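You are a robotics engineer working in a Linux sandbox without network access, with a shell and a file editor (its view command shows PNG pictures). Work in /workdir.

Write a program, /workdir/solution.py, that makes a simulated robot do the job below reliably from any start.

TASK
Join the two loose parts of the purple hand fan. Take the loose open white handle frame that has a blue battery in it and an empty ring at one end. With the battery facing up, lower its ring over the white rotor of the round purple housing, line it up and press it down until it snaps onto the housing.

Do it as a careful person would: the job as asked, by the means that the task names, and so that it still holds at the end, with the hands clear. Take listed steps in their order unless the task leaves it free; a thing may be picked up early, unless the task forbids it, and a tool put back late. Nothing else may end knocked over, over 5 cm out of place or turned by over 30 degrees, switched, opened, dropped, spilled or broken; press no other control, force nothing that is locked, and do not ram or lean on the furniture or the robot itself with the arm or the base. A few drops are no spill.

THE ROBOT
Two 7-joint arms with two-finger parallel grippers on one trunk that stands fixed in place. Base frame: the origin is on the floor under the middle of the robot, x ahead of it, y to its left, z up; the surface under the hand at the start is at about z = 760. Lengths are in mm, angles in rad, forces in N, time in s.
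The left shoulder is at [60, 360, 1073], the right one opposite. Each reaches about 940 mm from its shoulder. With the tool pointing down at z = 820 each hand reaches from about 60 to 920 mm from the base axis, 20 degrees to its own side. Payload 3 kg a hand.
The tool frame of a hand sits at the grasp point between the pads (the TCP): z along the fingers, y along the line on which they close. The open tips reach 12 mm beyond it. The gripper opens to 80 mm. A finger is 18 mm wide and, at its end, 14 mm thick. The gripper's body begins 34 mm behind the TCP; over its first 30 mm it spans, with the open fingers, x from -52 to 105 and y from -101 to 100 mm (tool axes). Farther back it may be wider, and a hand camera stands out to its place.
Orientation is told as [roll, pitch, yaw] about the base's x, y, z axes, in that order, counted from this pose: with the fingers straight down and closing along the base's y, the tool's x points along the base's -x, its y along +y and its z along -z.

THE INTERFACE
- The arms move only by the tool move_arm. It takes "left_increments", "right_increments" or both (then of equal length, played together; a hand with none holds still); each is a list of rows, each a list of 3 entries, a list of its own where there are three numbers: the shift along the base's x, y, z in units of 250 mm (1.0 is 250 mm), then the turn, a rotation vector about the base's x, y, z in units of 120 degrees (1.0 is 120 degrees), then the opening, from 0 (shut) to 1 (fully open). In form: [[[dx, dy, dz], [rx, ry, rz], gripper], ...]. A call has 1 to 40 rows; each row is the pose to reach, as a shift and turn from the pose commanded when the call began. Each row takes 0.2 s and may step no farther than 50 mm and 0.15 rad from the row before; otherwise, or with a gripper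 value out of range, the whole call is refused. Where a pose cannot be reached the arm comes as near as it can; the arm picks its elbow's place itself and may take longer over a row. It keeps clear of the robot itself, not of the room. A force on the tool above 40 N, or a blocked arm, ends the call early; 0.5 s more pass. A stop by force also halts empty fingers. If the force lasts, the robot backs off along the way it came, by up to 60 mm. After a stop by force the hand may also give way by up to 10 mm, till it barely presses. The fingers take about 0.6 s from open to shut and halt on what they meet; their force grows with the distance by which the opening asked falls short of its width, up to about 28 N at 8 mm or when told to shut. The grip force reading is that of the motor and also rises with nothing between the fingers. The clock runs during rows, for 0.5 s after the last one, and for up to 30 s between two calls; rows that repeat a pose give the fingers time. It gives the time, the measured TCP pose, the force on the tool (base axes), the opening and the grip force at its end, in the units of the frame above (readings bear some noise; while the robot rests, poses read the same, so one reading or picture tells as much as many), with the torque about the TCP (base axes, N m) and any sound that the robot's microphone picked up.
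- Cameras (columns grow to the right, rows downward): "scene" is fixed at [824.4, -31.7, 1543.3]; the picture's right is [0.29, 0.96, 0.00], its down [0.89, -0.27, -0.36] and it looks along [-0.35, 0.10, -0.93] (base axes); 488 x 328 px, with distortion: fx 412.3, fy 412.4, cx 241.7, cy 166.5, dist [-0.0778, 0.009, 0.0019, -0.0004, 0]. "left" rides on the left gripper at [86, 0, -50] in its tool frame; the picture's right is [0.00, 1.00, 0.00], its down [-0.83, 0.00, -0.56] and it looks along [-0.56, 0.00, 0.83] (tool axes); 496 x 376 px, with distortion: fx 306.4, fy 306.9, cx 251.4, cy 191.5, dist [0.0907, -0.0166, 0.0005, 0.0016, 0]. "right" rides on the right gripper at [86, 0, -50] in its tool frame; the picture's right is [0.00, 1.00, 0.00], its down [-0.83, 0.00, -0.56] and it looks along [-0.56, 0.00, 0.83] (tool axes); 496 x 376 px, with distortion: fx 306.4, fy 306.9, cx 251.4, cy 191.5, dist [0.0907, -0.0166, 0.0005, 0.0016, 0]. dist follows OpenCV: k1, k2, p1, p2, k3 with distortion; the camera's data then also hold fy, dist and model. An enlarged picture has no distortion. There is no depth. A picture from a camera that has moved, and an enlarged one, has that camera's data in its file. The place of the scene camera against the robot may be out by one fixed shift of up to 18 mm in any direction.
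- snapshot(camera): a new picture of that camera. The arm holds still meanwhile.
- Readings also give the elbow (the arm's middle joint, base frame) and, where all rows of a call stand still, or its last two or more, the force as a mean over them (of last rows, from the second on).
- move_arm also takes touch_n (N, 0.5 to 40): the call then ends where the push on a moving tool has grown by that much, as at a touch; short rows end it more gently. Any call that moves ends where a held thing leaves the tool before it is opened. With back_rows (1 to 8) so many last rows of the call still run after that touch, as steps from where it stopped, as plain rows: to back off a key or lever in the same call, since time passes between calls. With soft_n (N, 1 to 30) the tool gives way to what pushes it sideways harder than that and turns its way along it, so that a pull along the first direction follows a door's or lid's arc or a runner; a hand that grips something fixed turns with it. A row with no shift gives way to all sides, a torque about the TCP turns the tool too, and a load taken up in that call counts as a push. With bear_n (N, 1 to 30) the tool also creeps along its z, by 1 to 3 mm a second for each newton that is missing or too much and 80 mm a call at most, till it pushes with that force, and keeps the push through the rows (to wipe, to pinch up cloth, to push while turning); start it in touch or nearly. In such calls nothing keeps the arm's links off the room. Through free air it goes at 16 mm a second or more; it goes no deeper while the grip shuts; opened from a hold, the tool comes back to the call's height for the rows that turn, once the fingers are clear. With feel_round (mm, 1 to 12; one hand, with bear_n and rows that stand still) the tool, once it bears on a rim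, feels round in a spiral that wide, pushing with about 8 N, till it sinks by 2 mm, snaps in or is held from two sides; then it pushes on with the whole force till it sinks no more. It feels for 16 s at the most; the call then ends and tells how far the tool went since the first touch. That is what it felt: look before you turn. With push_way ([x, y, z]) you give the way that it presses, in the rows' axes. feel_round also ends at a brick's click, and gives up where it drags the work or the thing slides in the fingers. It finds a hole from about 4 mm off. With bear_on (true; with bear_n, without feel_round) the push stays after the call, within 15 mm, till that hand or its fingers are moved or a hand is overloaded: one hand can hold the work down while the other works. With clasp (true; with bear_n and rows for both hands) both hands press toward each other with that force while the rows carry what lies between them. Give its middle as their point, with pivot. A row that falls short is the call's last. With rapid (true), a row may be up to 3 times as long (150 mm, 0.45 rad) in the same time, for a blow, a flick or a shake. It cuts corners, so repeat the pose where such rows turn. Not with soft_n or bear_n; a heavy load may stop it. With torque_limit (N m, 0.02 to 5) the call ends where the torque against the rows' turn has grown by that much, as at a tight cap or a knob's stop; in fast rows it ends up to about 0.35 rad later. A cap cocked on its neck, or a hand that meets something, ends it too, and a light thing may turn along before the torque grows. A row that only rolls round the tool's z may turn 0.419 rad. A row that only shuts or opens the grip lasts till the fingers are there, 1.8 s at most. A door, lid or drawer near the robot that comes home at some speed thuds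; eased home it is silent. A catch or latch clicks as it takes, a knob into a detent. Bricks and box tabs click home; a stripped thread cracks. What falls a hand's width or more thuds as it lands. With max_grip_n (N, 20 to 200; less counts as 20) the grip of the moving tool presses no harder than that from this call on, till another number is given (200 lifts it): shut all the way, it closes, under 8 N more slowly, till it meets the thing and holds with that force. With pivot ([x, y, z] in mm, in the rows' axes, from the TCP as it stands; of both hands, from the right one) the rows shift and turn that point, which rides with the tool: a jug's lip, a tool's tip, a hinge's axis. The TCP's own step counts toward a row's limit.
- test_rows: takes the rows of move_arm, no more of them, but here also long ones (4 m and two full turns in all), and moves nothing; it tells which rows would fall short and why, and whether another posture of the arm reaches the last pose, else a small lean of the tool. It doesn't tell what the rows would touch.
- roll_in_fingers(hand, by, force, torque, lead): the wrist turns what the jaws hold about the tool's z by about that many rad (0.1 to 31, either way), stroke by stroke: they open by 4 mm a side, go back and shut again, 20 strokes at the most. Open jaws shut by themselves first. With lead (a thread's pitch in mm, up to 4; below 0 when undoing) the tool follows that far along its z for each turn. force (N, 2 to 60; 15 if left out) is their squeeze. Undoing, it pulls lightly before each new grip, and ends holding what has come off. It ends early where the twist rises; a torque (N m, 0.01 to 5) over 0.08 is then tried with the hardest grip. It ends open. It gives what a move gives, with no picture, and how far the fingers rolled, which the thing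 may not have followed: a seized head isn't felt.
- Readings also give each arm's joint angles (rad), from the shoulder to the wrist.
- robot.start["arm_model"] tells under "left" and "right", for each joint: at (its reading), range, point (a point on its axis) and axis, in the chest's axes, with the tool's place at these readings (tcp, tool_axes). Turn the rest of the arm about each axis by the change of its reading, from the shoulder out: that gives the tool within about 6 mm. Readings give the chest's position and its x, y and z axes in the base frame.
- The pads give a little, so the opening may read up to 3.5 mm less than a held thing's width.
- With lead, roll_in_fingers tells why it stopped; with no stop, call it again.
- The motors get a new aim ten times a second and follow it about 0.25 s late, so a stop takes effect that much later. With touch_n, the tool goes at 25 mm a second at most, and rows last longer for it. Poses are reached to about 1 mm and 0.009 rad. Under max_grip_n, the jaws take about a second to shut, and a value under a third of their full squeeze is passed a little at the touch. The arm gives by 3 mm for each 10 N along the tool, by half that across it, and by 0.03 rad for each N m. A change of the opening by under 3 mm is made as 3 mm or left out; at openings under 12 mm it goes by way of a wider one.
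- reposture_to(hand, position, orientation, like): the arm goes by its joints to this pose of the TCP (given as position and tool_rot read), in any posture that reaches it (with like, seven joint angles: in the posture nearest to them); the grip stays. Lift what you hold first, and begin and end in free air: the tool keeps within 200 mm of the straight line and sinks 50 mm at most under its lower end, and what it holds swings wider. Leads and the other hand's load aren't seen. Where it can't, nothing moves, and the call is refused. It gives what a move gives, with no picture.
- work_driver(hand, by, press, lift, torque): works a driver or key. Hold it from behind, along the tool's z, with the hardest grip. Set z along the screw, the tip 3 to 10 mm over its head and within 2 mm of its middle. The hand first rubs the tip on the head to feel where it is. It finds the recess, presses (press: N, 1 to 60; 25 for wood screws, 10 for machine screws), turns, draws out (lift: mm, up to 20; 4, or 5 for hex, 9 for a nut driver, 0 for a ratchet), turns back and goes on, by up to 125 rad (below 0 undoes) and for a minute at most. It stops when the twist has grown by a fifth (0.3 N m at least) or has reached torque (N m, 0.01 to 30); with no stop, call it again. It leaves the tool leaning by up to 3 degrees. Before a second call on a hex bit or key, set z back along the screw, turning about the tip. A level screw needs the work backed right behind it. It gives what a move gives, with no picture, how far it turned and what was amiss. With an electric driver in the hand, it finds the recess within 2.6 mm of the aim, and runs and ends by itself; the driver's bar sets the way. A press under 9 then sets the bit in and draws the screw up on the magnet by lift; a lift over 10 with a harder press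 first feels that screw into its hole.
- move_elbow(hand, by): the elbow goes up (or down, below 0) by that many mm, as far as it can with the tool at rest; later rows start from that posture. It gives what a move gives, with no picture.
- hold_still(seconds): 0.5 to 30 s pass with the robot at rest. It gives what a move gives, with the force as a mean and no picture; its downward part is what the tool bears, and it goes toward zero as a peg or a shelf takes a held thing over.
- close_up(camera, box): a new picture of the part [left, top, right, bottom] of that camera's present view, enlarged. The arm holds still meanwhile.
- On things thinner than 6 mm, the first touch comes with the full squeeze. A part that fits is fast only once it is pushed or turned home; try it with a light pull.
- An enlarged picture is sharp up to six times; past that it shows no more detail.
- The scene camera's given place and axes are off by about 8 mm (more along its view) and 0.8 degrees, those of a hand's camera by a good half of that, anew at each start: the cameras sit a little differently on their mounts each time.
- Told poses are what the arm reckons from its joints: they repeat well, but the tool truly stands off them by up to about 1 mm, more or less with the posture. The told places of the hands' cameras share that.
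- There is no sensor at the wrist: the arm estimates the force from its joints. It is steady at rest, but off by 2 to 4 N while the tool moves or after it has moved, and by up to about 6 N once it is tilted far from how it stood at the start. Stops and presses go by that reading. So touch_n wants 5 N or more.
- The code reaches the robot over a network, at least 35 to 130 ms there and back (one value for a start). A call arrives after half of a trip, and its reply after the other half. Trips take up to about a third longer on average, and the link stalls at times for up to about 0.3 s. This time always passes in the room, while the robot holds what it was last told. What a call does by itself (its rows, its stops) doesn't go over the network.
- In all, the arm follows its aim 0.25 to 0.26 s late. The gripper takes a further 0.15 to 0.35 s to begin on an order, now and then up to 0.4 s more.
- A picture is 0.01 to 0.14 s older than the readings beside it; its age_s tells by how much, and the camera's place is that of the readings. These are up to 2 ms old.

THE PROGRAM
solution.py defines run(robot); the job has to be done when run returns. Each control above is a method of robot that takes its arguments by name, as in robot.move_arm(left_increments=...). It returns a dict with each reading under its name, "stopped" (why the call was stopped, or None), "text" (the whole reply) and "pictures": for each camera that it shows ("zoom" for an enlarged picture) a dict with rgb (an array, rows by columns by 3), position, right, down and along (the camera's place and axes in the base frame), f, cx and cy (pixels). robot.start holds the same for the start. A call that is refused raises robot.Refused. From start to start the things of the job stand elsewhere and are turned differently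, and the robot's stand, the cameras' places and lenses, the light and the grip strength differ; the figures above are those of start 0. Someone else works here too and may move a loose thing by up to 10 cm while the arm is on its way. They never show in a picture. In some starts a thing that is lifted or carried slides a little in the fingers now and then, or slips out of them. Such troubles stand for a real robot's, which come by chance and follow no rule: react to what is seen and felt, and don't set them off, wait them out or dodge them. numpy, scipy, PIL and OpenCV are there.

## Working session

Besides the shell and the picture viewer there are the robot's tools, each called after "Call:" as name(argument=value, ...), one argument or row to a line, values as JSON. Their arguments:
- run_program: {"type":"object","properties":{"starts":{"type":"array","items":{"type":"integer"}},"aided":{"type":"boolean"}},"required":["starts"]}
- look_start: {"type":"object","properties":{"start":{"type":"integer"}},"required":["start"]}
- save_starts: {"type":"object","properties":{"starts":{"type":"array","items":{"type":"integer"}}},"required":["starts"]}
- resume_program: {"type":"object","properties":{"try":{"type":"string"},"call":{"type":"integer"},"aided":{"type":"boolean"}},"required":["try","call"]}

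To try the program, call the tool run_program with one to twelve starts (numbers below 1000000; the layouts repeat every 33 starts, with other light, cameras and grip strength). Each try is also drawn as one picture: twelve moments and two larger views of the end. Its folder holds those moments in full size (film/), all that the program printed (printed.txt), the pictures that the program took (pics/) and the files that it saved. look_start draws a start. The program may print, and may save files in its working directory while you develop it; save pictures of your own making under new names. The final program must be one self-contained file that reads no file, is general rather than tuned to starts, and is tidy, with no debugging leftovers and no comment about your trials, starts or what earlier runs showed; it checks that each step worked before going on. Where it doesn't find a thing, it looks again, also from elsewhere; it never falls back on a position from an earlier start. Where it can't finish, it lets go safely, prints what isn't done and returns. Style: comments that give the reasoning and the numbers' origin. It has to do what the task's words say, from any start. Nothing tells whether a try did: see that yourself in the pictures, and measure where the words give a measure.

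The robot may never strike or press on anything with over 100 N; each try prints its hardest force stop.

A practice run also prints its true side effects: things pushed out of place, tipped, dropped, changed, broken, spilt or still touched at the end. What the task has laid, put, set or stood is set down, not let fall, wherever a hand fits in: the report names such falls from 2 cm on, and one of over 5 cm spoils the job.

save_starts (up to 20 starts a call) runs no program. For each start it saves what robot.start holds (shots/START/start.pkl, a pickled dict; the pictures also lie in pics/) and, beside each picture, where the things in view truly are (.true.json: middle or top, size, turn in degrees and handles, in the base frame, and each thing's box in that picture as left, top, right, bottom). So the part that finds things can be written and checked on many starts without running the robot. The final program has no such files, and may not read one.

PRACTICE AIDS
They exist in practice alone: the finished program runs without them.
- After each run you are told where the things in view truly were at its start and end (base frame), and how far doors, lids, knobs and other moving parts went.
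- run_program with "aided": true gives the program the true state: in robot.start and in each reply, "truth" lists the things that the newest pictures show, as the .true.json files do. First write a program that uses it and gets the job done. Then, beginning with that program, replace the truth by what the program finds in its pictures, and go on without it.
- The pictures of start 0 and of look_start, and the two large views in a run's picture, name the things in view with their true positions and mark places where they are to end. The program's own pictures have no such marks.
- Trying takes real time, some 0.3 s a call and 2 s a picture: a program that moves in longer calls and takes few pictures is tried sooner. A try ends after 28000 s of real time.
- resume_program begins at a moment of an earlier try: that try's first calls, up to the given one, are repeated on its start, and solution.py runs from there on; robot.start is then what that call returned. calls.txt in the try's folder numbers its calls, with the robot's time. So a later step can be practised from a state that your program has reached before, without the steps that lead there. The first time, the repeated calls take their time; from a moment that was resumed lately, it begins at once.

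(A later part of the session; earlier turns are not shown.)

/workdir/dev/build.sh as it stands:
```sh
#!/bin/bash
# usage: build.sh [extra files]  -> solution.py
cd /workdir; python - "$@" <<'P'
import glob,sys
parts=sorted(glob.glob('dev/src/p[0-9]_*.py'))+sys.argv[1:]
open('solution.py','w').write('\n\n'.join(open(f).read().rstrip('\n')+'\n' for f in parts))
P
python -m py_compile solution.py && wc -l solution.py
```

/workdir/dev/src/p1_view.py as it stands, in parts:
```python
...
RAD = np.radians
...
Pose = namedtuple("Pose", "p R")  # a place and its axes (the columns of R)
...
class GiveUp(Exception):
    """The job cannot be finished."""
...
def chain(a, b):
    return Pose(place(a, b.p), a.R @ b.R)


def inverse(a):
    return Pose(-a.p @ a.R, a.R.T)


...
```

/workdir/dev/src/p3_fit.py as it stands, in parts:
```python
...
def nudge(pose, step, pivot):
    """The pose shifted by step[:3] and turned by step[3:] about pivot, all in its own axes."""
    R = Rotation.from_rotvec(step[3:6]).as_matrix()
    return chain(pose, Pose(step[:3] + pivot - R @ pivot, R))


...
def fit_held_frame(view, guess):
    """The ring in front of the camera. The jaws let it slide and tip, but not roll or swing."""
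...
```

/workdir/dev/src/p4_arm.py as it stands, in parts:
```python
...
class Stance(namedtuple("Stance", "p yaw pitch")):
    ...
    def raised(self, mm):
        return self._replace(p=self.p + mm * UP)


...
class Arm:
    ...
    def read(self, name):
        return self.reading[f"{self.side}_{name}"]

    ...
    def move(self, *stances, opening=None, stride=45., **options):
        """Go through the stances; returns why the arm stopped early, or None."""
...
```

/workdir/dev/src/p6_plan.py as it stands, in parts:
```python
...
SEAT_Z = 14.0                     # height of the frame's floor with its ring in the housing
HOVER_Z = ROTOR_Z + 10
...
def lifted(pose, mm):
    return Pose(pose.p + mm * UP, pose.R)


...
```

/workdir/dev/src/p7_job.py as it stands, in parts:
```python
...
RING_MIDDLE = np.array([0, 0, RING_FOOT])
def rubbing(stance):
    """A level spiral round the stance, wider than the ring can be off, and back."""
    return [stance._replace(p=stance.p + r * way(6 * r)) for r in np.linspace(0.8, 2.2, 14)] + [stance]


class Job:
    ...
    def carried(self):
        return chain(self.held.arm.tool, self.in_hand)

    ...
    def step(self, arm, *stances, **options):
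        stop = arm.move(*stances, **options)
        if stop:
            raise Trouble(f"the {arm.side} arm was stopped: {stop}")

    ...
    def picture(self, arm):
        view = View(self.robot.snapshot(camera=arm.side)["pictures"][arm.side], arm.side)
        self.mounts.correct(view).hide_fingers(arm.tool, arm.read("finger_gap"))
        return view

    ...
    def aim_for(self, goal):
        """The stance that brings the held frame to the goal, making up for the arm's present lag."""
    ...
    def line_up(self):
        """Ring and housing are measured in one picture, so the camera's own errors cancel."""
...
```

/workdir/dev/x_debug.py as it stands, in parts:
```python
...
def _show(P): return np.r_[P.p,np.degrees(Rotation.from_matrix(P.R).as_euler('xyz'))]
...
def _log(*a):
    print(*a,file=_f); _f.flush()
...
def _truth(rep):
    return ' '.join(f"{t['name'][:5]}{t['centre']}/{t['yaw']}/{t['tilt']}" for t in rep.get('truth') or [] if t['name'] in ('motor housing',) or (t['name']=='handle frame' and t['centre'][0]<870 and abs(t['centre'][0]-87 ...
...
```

View /workdir/dev/m.png

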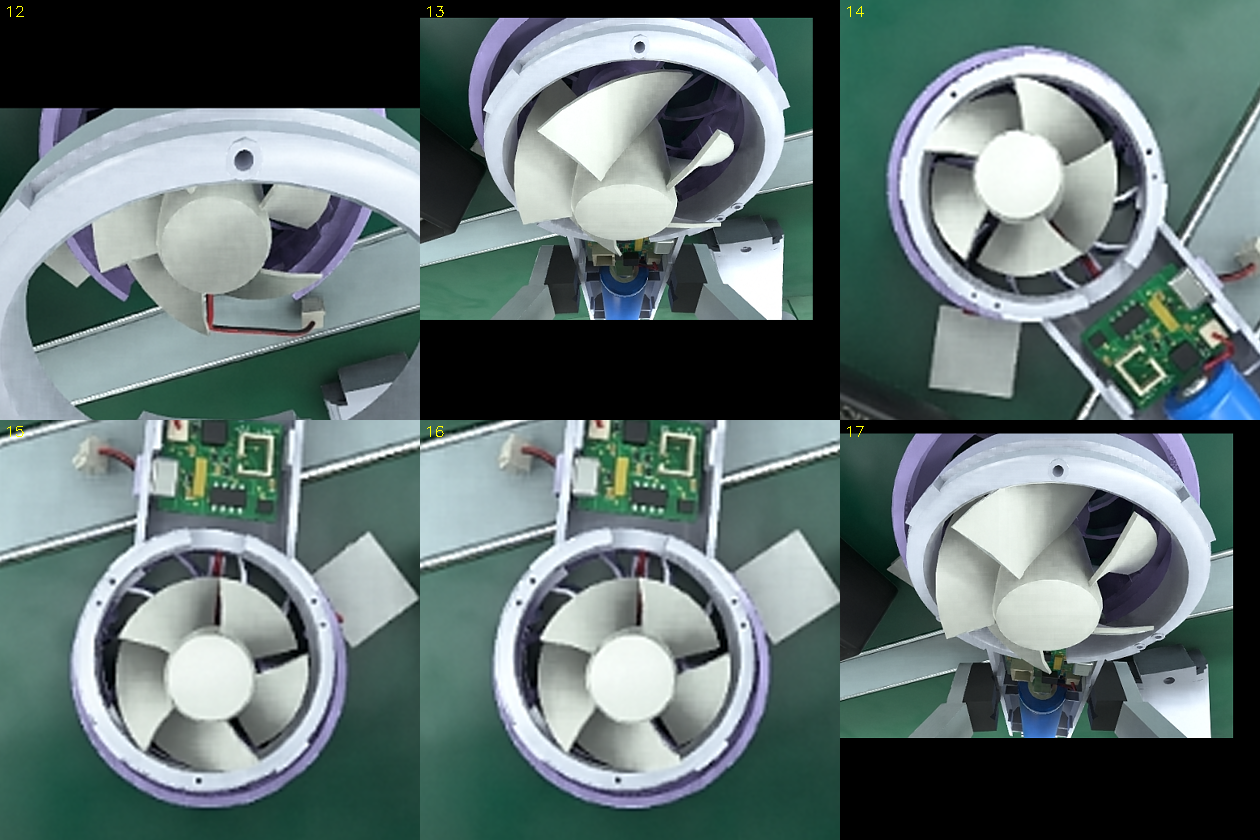

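```bash
cd /workdir; cat > dev/x_seat.py <<'E'
def _state(self,tag):
    arm=self.held.arm; off=chain(inverse(self.housing),self.carried())
    _log('EXP',tag,_show(off),'F',arm.read('ft_force'),_truth(arm.reading))
def _seat(self):
    arm=self.held.arm
    for mode in MODES:
      for dx,dy in OFFS:
        self.line_up()
        H=nudge(self.housing,np.array([dx,dy,0,0,0,0.]),np.zeros(3))
        _log('EXP ---',mode,dx,dy)
        if mode=='rub':
            for height in (HOVER_Z-6,SEAT_Z+12,SEAT_Z+6):
                self.step(arm,self.aim_for(lifted(H,height)),stride=5)
            arm.move(self.aim_for(lifted(H,SEAT_Z-1)),stride=1.5); _state(self,'down')
            for k in range(2):
                if self.carried().p[2]>self.table+SEAT_Z+1.3:
                    self.step(arm,*rubbing(arm.aim)); _state(self,'rub')
        else:
            T=lambda x,z,a: nudge(lifted(H,z),np.array([x,0,0,0,RAD(a),0.]),RING_MIDDLE)
            for height in (HOVER_Z-6,SEAT_Z+12):
                self.step(arm,self.aim_for(lifted(H,height)),stride=5)
            self.step(arm,self.aim_for(T(1.2,SEAT_Z+8,-6)),stride=3)
            arm.move(self.aim_for(T(1.2,SEAT_Z+3.3,-6)),stride=1.5); _state(self,'dip')
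            arm.move(self.aim_for(T(-1.8,SEAT_Z+2.6,-6)),stride=1.); _state(self,'push')
            arm.move(self.aim_for(T(-1.8,SEAT_Z+1,-3)),self.aim_for(T(-1.5,SEAT_Z-0.5,0)),stride=1.); _state(self,'level')
        fit=fit_held_frame(self.picture(arm),self.carried()); _log('EXP vis',fit and _show(chain(inverse(self.housing),fit.pose)))
        self.step(arm,arm.aim.raised(7),stride=2); _state(self,'up')
        self.step(arm,arm.aim.raised(HOVER_Z-SEAT_Z-7),stride=6)
        self.housing=Pose(np.r_[self.carried().p[:2]-(H.p-self.housing.p)[:2]*.5,self.table],self.housing.R)
    raise GiveUp('exp')
Job.seat_ring=_seat
MODES=['rub','tilt']
OFFS=[(1.2,0),(-1.2,0),(0,1.2),(0,-1.2),(1,1),(-1,-1)]
E
dev/build.sh dev/x_debug.py dev/x_seat.py
```

```text
1487 solution.py
```

Call:
run_program(
  starts=[17,10],
  aided=true,
)

```text
start 17: the program ran to its end; ended at 759 s after 475 calls; force stops 0; side effects: none; picture: runs/025_start17/film.png
truly, at the start (base frame, mm): motor housing middle [796.0, -328.0, 773.0], turned -120.0 degrees; small screw middle [514.0, -485.0, 761.0], turned 16.0 degrees; square hanging loop middle [629.0, -297.0, 761.0], turned 159.0 degrees; small screw middle [521.0, -508.0, 761.0], turned 36.0 degrees; small screw middle [529.0, -513.0, 761.0], turned -109.0 degrees; small screw middle [525.0, -515.0, 761.0], turned -123.0 degrees; small screw middle [505.0, -516.0, 761.0], turned -159.0 degrees; small screw middle [530.0, -522.0, 761.0], turned 71.0 degrees; small screw middle [536.0, -523.0, 761.0], turned 28.0 degrees; small screw middle [518.0, -521.0, 761.0], turned -118.0 degrees; small screw middle [523.0, -524.0, 761.0], turned 50.0 degrees; small screw middle [527.0, -529.0, 761.0], turned -23.0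 degrees; small screw middle [544.0, -528.0, 761.0], turned -67.0 degrees; small screw middle [504.0, -529.0, 761.0], turned 36.0 degrees; small screw middle [518.0, -533.0, 761.0], turned 115.0 degrees; small screw middle [527.0, -534.0, 761.0], turned 150.0 degrees
truly, at the end (base frame, mm): motor housing middle [794.0, -334.0, 773.0], turned -126.0 degrees; battery cell middle [593.0, -287.0, 771.0], turned -170.0 degrees; handle frame middle [599.0, -321.0, 771.0], turned -170.0 degrees; fan button middle [585.0, -338.0, 768.0], slid to -0.0 (shut 0.0, open 1.0); square hanging loop middle [629.0, -297.0, 761.0], turned 159.0 degrees; motor lead middle [760.0, -320.0, 771.0]; small screw middle [761.0, -403.0, 780.0], turned -63.0 degrees; screw tray middle [670.0, -479.0, 773.0], turned -129.0 degrees; fan rotor middle [794.0, -334.0, 793.0], turned to -2.0 degrees (shut 0.0, open 360.0); screw tray middle [745.0, -431.0, 773.0], turned -131.0 degrees; cooling plate middle [798.0, -294.0, 762.0], turned -171.0 degrees; round hanging loop middle [835.0, -183.0, 769.0], turned -115.0 degrees; driver lever middle [448.0, -585.0, 802.0], turned to -0.0 degrees (shut 0.0, open 7.0); electric screwdriver middle [440.0, -581.0, 778.0], turned -116.0 degrees; driver bit middle [539.0, -630.0, 778.0], turned to 0.0 degrees (shut 0.0, open 360.0); handle frame middle [914.0, -220.0, 781.0], turned -115.0 degrees
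truly, parts that move: fan rotor turns from 0 (shut) to 360 (open) degrees: 0 at the start, 0 to 0 on the way, -0 at the end; fan rotor turns from 0 (shut) to 360 (open) degrees: -0 at the start, -0 to -0 on the way, -0 at the end; fan button slides from 0 (shut) to 1 (open) mm: -0 at the start, -0 to -0 on the way, -0 at the end; fan rotor turns from 0 (shut) to 360 (open) degrees: 0 at the start, -2 to 1 on the way, -2 at the end; fan rotor turns from 0 (shut) to 360 (open) degrees: 0.2 at the start, 0.2 to 0.2 on the way, 0.2 at the end; fan rotor turns from 0 (shut) to 360 (open) degrees: 0.4 at the start, -1.3 to 0.7 on the way, -1.2 at the end; fan rotor turns from 0 (shut) to 360 (open) degrees: 0.5 at the start, 0.5 to 0.5 on the way, 0.5 at the end; fan rotor turns from 0 (shut) to 360 (open) degrees: 1 at the start, -1.2 to 1 on the way, -1.1 at the end
Looking again: the housing has been moved.
Looking again: the right arm was stopped: stopped in row 7 (right hand): the held thing left the tool; the commanded pose is now the measured one.
Looking again: the housing has been moved.
Looking again: the housing has been moved.
Looking again: the right arm was stopped: stopped in row 6 (right hand): the held thing left the tool; the commanded pose is now the measured one.
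Looking again: the housing has been moved.
Looking again: the housing has been moved.

start 10: the program crashed; ended at 66 s after 31 calls; force stops 1, the hardest at 52 N; side effects: housing was pushed out of place; cooler lead was pushed out of place; frame is still touched; picture: runs/025_start10/film.png
truly, at the start (base frame, mm): motor housing middle [650.0, -162.0, 773.0], turned -43.0 degrees; motor lead middle [627.0, -197.0, 775.0]; small screw middle [514.0, -414.0, 761.0], turned 16.0 degrees; motor plug middle [628.0, -220.0, 763.0], turned -57.0 degrees; square hanging loop middle [629.0, -226.0, 761.0], turned 159.0 degrees; fan rotor middle [650.0, -162.0, 793.0], turned to 0.0 degrees (shut 0.0, open 360.0); small screw middle [521.0, -438.0, 761.0], turned 36.0 degrees; battery cell middle [768.0, 38.0, 772.0], turned -135.0 degrees; small screw middle [505.0, -445.0, 761.0], turned -159.0 degrees; small screw middle [529.0, -442.0, 761.0], turned -109.0 degrees; small screw middle [525.0, -444.0, 761.0], turned -123.0 degrees; cooling plate middle [605.0, -152.0, 762.0], turned -109.0 degrees; small screw middle [518.0, -451.0, 761.0], turned -118.0 degrees; small screw middle [530.0, -451.0, 761.0], turned 71.0 degrees; small screw middle [523.0, -453.0, 761.0], turned 50.0 degrees; small screw middle [536.0, -452.0, 761.0], turned 28.0 degrees
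truly, at the end (base frame, mm): motor housing middle [732.0, -55.0, 773.0], turned -8.0 degrees; handle frame middle [731.0, -56.0, 816.0], turned -43.0 degrees; battery cell middle [707.0, -82.0, 811.0], turned -43.0 degrees; fan rotor middle [732.0, -55.0, 793.0], turned to -38.9 degrees (shut 0.0, open 360.0); motor lead middle [729.0, -98.0, 775.0]; cooling plate lead middle [702.0, -66.0, 765.0]; cooling plate middle [692.0, -77.0, 762.0], turned -44.0 degrees; motor plug middle [734.0, -121.0, 763.0], turned -49.0 degrees; square hanging loop middle [629.0, -225.0, 761.0], turned 158.0 degrees; handle frame middle [914.0, -150.0, 781.0], turned -115.0 degrees; rear shell middle [914.0, -150.0, 793.0], turned -115.0 degrees; cooling plate middle [949.0, -134.0, 762.0], turned -153.0 degrees; driver bit middle [539.0, -559.0, 778.0], turned to 0.0 degrees (shut 0.0, open 360.0); fan rotor middle [960.0, -171.0, 796.0], turned to -0.0 degrees (shut 0.0, open 360.0); hand fan middle [962.0, -172.0, 776.0], turned -115.0 degrees; small screw middle [556.0, -489.0, 761.0], turned -149.0 degrees
truly, parts that move: fan rotor turns from 0 (shut) to 360 (open) degrees: 0 at the start, -8.3 to 0 on the way, -8.3 at the end; fan rotor turns from 0 (shut) to 360 (open) degrees: 0 at the start, -8.3 to 0 on the way, -8.3 at the end; fan button slides from 0 (shut) to 1 (open) mm: -0 at the start, -0 to -0 on the way, -0 at the end; fan rotor turns from 0 (shut) to 360 (open) degrees: -0 at the start, -0 to -0 on the way, -0 at the end; long carton flap turns from 0 (shut) to 180 (open) degrees: 215.6 at the start, 215.6 to 215.6 on the way, 215.6 at the end; fan rotor turns from 0 (shut) to 360 (open) degrees: -40.9 at the start, -40.9 to -38.9 on the way, -38.9 at the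 end; driver bit turns from 0 (shut) to 360 (open) degrees: 0 at the start, 0 to 0 on the way, 0 at the end
Looking again: the ring is not where the hand should hold it.
Traceback (most recent call last):
  File "solution.py", line 1392, in run
    job.attempt()
    ~~~~~~~~~~~^^
  File "solution.py", line 1367, in attempt
    return self.join(plan.hold)
           ~~~~~~~~~^^^^^^^^^^^
  File "solution.py", line 1339, in join
    self.seat_ring()
    ~~~~~~~~~~~~~~^^
  File "solution.py", line 1462, in _seat
    self.line_up()
    ~~~~~~~~~~~~^^
  File "solution.py", line 1428, in w
    r=g(self,*a,**k)
  File "solution.py", line 1258, in line_up
    fit = fit_housing(self.look_through_ring(), self.housing, 2, True)
                      ~~~~~~~~~~~~~~~~~~~~~~^^
  File "solution.py", line 1049, in look_through_ring
    raise Trouble("the ring is not where the hand should hold it")
<run_path>.Trouble: the ring is not where the hand should hold it

During handling of the above exception, another exception occurred:

Traceback (most recent call last):
  File "solution.py", line 1450, in run
    try: _run(robot)
         ~~~~^^^^^^^
  File "solution.py", line 1401, in run
    job.clear_hands()
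    ~~~~~~~~~~~~~~~^^
  File "solution.py", line 1428, in w
    r=g(self,*a,**k)
  File "solution.py", line 1380, in clear_hands
    self.put_frame_down(next(filter(None, spots), self.frame))
    ~~~~~~~~~~~~~~~~~~~^^^^^^^^^^^^^^^^^^^^^^^^^^^^^^^^^^^^^^^
  File "solution.py", line 1428, in w
    r=g(self,*a,**k)
  File "solution.py", line 1249, in put_frame_down
    self.carry(down.raised(14 + max(TAIL - self.held.at, 0) * abs(np.sin(pitch_of(self.carried())))))
    ~~~~~~~~~~^^^^^^^^^^^^^^^^^^^^^^^^^^^^^^^^^^^^^^^^^^^^^^^^^^^^^^^^^^^^^^^^^^^^^^^^^^^^^^^^^^^^^^^
  File "solution.py", line 1428, in w
    r=g(self,*a,**k)
  File "solution.py", line 1236, in carry
    self.step(arm, *route, goal, stride=18)
    ~~~~~~~~~^^^^^^^^^^^^^^^^^^^^^^^^^^^^^^
  File "solution.py", line 1019, in step
    raise Trouble(f"the {arm.side} arm was stopped: {stop}")
<run_path>.Trouble: the left arm was stopped: stopped in row 16 (left hand): the force on the tool passed its limit at 52 N (the readings are from after the stop); the commanded pose is now the measured one
```

```bash
cd /workdir; for s in 17 10; do grep -E "^EXP|None" runs/025_start$s/log.txt | sed 's/array//g; s/np\.//g; s/  */ /g; s/motor\[[^ ]* [^ ]*/ m/; s/handl\[[^ ]* [^ ]*/ f/' | cut -c1-150 | head -100; echo; done
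```

```text
look_round t None cpu 0
survey t None cpu 1
 PLAN (2.5, 'right', 0, True_, None) room 0
EXP --- rub 1.2 0
EXP down [ 0.86 0.08 14.95 -0.09 0.44 0.1 ] F [3.0, 1.1, 6.2]  m 773.0]/-120.0/0  f 785.0]/-120.0/0
EXP vis [ 1.04 0.4 15.07 -0.08 0.29 0.1 ]
EXP up [ 1.86 -0.01 19.34 -0.15 -0.08 0.1 ] F [1.3, -0.1, -1.0]  m 776.0]/-121.0/1  f 790.0]/-120.0/1
EXP --- rub -1.2 0
EXP down [-2.11 0.17 15.56 0.13 0.73 0.25] F [0.5, 0.3, 5.8]  m 773.0]/-118.0/0  f 785.0]/-118.0/1
EXP rub [-1.43 -0.37 13.99 -0.22 0.56 0.13] F [1.7, -0.5, 3.6]  m 773.0]/-120.0/1  f 784.0]/-118.0/1
EXP vis [-1.76 -0.03 15.69 0.05 2.01 0.13]
EXP up [-0.8 -0.28 19.95 -0.1 0.22 0.13] F [1.7, -0.1, -1.3]  m 773.0]/-119.0/0  f 790.0]/-118.0/1
EXP --- rub 0 1.2
EXP down [ 0.08 1.22 17.13 0.32 0.78 0.21] F [1.8, -0.5, 6.4]  m 773.0]/-119.0/0  f 787.0]/-119.0/0
EXP rub [ 0.57 1.86 13.57 0.56 0.2 -0.19] F [2.5, 1.1, 1.5]  m 773.0]/-119.0/0  f 784.0]/-119.0/1
EXP vis [ 0.22 1.79 15.21 0.72 1.36 -0.17]
EXP up [ 0.55 1.94 19.66 0.5 0.09 -0.19] F [0.0, 1.0, 0.0]  m 773.0]/-119.0/0  f 790.0]/-119.0/1
EXP --- rub 0 -1.2
EXP down [-0.6 -1.25 16.16 0.07 0.49 -0.22] F [-2.2, 0.3, 7.0]  m 773.0]/-119.0/0  f 786.0]/-119.0/1
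EXP rub [ 0.01 -1.63 13.51 0.47 0.03 0.21] F [1.5, 0.6, 1.2]  m 773.0]/-116.0/0  f 784.0]/-119.0/1
EXP vis [-0.29 -1.6 15.55 0.28 1.89 0.22]
EXP up [ 0.1 -1.58 20.51 0.47 0.03 0.21] F [2.5, 1.0, -1.1]  m 773.0]/-116.0/0  f 791.0]/-119.0/1
EXP --- rub 1 1
EXP down [ 0.6 1.67 16.24 0.05 0.43 -0.15] F [-0.1, 1.5, 6.0]  m 773.0]/-116.0/0  f 787.0]/-116.0/1
EXP rub [ 1.7 1.16 11.73 -0.12 -0.21 -0. ] F [-0.2, 0.5, 1.6]  m 773.0]/-119.0/0  f 783.0]/-116.0/4
EXP vis [ 1.02 1.24 16.63 0.09 4.97 -0.01]
EXP up [ 1.54 0.98 19.04 -0.12 -0.09 -0. ] F [1.0, 0.4, -0.9]  m 773.0]/-119.0/0  f 790.0]/-116.0/4
EXP --- rub -1 -1
EXP down [-1.79 -1.47 17.5 0.11 0.78 0.1 ] F [2.2, 0.9, 7.4]  m 773.0]/-119.0/0  f 787.0]/-119.0/0
EXP rub [-1.32 -1.22 13.79 0.34 0.15 0.2 ] F [1.6, 1.2, 1.6]  m 773.0]/-118.0/0  f 784.0]/-119.0/1
EXP vis [-1.16 -0.83 15.44 0.32 1.86 0.21]
EXP up [-1. -1.16 20.23 0.34 0.1 0.2 ] F [-0.3, -0.5, -0.4]  m 773.0]/-118.0/0  f 791.0]/-119.0/1
 fit_housing guess [ 791.5 -327.61 760.38 0. 0. 150.53] -> None
 PLAN (0.0, 'right', 0, True_, None) room 0
 PLAN (0.0, 'right', 0, True_, None) room 0
EXP --- rub 1.2 0
EXP down [ 0.15 -0.44 15.09 -0.15 0.5 0.01] F [-0.3, -0.3, 5.7]  m 773.0]/-118.0/0  f 785.0]/-118.0/0
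EXP vis [ 0.25 -0.35 15.17 -0.05 0.29 0.01]
EXP up [ 1.17 0.26 19.73 -0.15 -0.07 0.01] F [-0.9, 1.4, -3.1]  m 773.0]/-118.0/0  f 790.0]/-118.0/1
EXP --- rub -1.2 0
EXP down [-1.63 -0.94 13.97 -0.23 0.48 0.25] F [0.1, -0.7, 3.3]  m 773.0]/-118.0/0  f 783.0]/-117.0/4
EXP vis [-2.24 -0.95 17.48 -0.1 4.47 0.24]
EXP up [-1.6 -0.15 20.04 -0.11 0.14 0.25] F [0.5, 1.5, 0.2]  m 773.0]/-118.0/0  f 790.0]/-117.0/4
EXP --- rub 0 1.2
EXP down [-0.72 1.46 15.22 0.04 0.34 0.03] F [-1.3, 3.6, 2.2]  m 773.0]/-118.0/0  f 785.0]/-118.0/0
EXP vis [-0.45 1.48 15.31 0.13 0.12 0.03]
EXP up [-0.25 1.71 20.23 0.04 -0.06 -0.02] F [-0.1, 0.1, -1.3]  m 773.0]/-118.0/0  f 791.0]/-118.0/1
EXP --- rub 0 -1.2
EXP down [-0.1 -0.78 14.9 0.05 0.54 -0.36] F [-0.4, -0.3, 5.1]  m 773.0]/-118.0/0  f 785.0]/-118.0/0
EXP vis [-0.26 -0.77 15.23 0.13 0.37 -0.36]
EXP up [-0.11 -0.62 19.46 0.05 0.08 -0.25] F [0.3, 1.0, -0.1]  m 773.0]/-118.0/0  f 790.0]/-118.0/1
EXP --- rub 1 1
EXP down [ 0.13 0.92 17.65 0. 0.94 -0.38] F [-2.4, -0.4, 7.2]  m 773.0]/-118.0/0  f 787.0]/-118.0/1
EXP rub [ 0.33 0.79 14.57 -0.17 0.65 -0.11] F [1.5, 1.5, 1.7]  m 773.0]/-119.0/1  f 784.0]/-118.0/1
EXP vis [ 0.36 0.76 15.74 0.05 1.57 -0.11]
EXP up [ 1.25 1.26 19.69 -0.05 0.37 -0.21] F [0.8, 0.9, -1.9]  m 773.0]/-119.0/0  f 790.0]/-118.0/1
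EXP --- rub -1 -1
EXP down [-1.25 -1.3 16.62 -0.24 0.47 0.2 ] F [-1.0, 1.6, 9.0]  m 773.0]/-119.0/0  f 787.0]/-118.0/1
EXP rub [-1.21 -0.62 13.83 -0.07 0.07 0.11] F [2.2, -0.8, 3.8]  m 773.0]/-118.0/1  f 784.0]/-118.0/1
EXP vis [-1.31 -0.52 15.67 -0.12 1.71 0.1 ]
EXP up [-0.56 -0.65 19.71 -0.07 -0.16 0.11] F [0.2, 0.2, -0.2]  m 773.0]/-118.0/0  f 790.0]/-118.0/1
EXP --- tilt 1.2 0
EXP dip [ 2.91 -0.14 17.92 -0.07 -6.09 -0.12] F [1.4, 0.2, 2.2]  m 773.0]/-118.0/0  f 793.0]/-118.0/7
EXP push [ 0.05 -0.11 17.66 -0.18 -5.52 0.38] F [0.2, 0.6, 2.5]  m 774.0]/-118.0/2  f 793.0]/-117.0/6
EXP level [ 0.01 -0.4 13.69 -0.1 -0.3 -0.29] F [-0.8, 3.3, 4.2]  m 773.0]/-118.0/0  f 785.0]/-118.0/0
EXP vis [-0.26 -0.42 15.23 -0.02 0.88 -0.29]
EXP up [ 0.02 0.34 18.8 -0.1 -0.7 -0.17] F [0.9, -1.3, 0.7]  m 773.0]/-117.0/0  f 790.0]/-118.0/0
 fit_housing guess [ 791.98 -329.31 760.07 0. 0. 153.01] -> None
 PLAN (0.0, 'right', 0, True_, None) room 0
EXP --- rub 1.2 0
EXP down [ 0.62 0.18 15.16 -0.03 0.51 -0.26] F [0.4, 1.4, 4.4]  m 773.0]/-118.0/0  f 785.0]/-117.0/0
EXP vis [ 0.47 -0.43 15.25 0.04 0.24 -0.26]
EXP up [ 0.69 0.21 20.28 -0.03 0.11 -0.21] F [0.1, 0.2, -0.9]  m 773.0]/-118.0/0  f 791.0]/-117.0/1
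EXP --- rub -1.2 0
EXP down [-2.16 0.05 16. 0.2 0.61 -0.03] F [-1.3, -0.1, 7.1]  m 773.0]/-118.0/0  f 786.0]/-118.0/1
EXP rub [-1.65 -0.32 13.61 -0.02 0.21 0.17] F [1.4, 0.1, 2.4]  m 773.0]/-120.0/1  f 784.0]/-118.0/2
EXP vis [-1.71 -0.08 15.85 0.15 2.06 0.17]
EXP up [-1.3 -0.85 20. -0.02 -0.02 0.17] F [-0.2, 1.7, -0.6]  m 773.0]/-119.0/0  f 790.0]/-118.0/2
EXP --- rub 0 1.2
EXP down [-0.51 1.12 16.81 0.5 0.47 -0.18] F [-1.9, -0.6, 10.4]  m 773.0]/-119.0/0  f 786.0]/-120.0/1
EXP rub [-1.01 1.07 13.55 0.22 0.3 -0.06] F [1.8, 2.0, 2.6]  m 773.0]/-122.0/1  f 784.0]/-120.0/2
EXP vis [-1.9 0.93 15.84 0.46 2.77 -0.05]
EXP up [ 0.02 1.44 19.13 0.22 0.07 -0.12] F [0.2, 0.6, -0.8]  m 773.0]/-122.0/0  f 789.0]/-120.0/2
EXP --- rub 0 -1.2
EXP down [-0.78 -2.14 16.99 0.06 0.22 0.17] F [-1.6, 2.6, 9.3]  m 773.0]/-122.0/0  f 787.0]/-122.0/1
EXP rub [-1.8 -2.43 15.94 0.18 0.17 0.08] F [0.8, 1.0, 3.8]  m 773.0]/-123.0/1  f 786.0]/-122.0/2
EXP rub [-1.85 -2.35 15.64 0.18 0.17 0.08] F [2.1, 2.9, 5.6]  m 773.0]/-123.0/1  f 786.0]/-122.0/2
EXP vis [-2.16 -2.29 18.13 -0.18 2.76 0.09]
EXP up [ 0.12 -1.2 19.75 0.46 -0.35 0.02] F [1.2, 1.7, 0.3]  m 773.0]/-123.0/0  f 790.0]/-122.0/2
 fit_housing guess [ 792.35 -330.24 759.97 0. 0. 148.29] -> None
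 PLAN (0.0, 'right', 0, True_, None) room 0
 PLAN (0.0, 'right', 0, True_, None) room 0
EXP --- rub 1.2 0
EXP down [ 1.21 -0.23 17.54 0.03 0.69 -0.45] F [-4.6, 0.1, 8.5]  m 773.0]/-123.0/0  f 787.0]/-123.0/0
EXP rub [ 1.03 0.02 14.2 0.03 0.35 -0.28] F [3.4, -0.4, 3.0]  m 773.0]/-123.0/1  f 784.0]/-123.0/1
EXP vis [ 0.93 -0.14 15.45 0.14 1.31 -0.28]
EXP up [ 1.71 0.21 19.52 0.15 0.06 -0.28] F [-0.5, 2.0, -1.0]  m 773.0]/-124.0/0  f 790.0]/-123.0/1
EXP --- rub -1.2 0
EXP down [-1.56 -0.55 15.98 0.27 0.19 0.41] F [1.1, 0.4, 3.5]  m 773.0]/-125.0/0  f 786.0]/-123.0/1
EXP rub [-1.31 -0.11 14.04 0.16 -0.16 0.4 ] F [0.6, 1.8, 2.3]  m 773.0]/-124.0/0  f 784.0]/-123.0/1

look_round t None cpu 0
survey t None cpu 1
 PLAN (5.3, 'left', 7, True_, None) room 0
 fit_held_frame guess [ 651.61 -162.93 815.93 0.23 0.12 -133.38] -> None
 REST None
```

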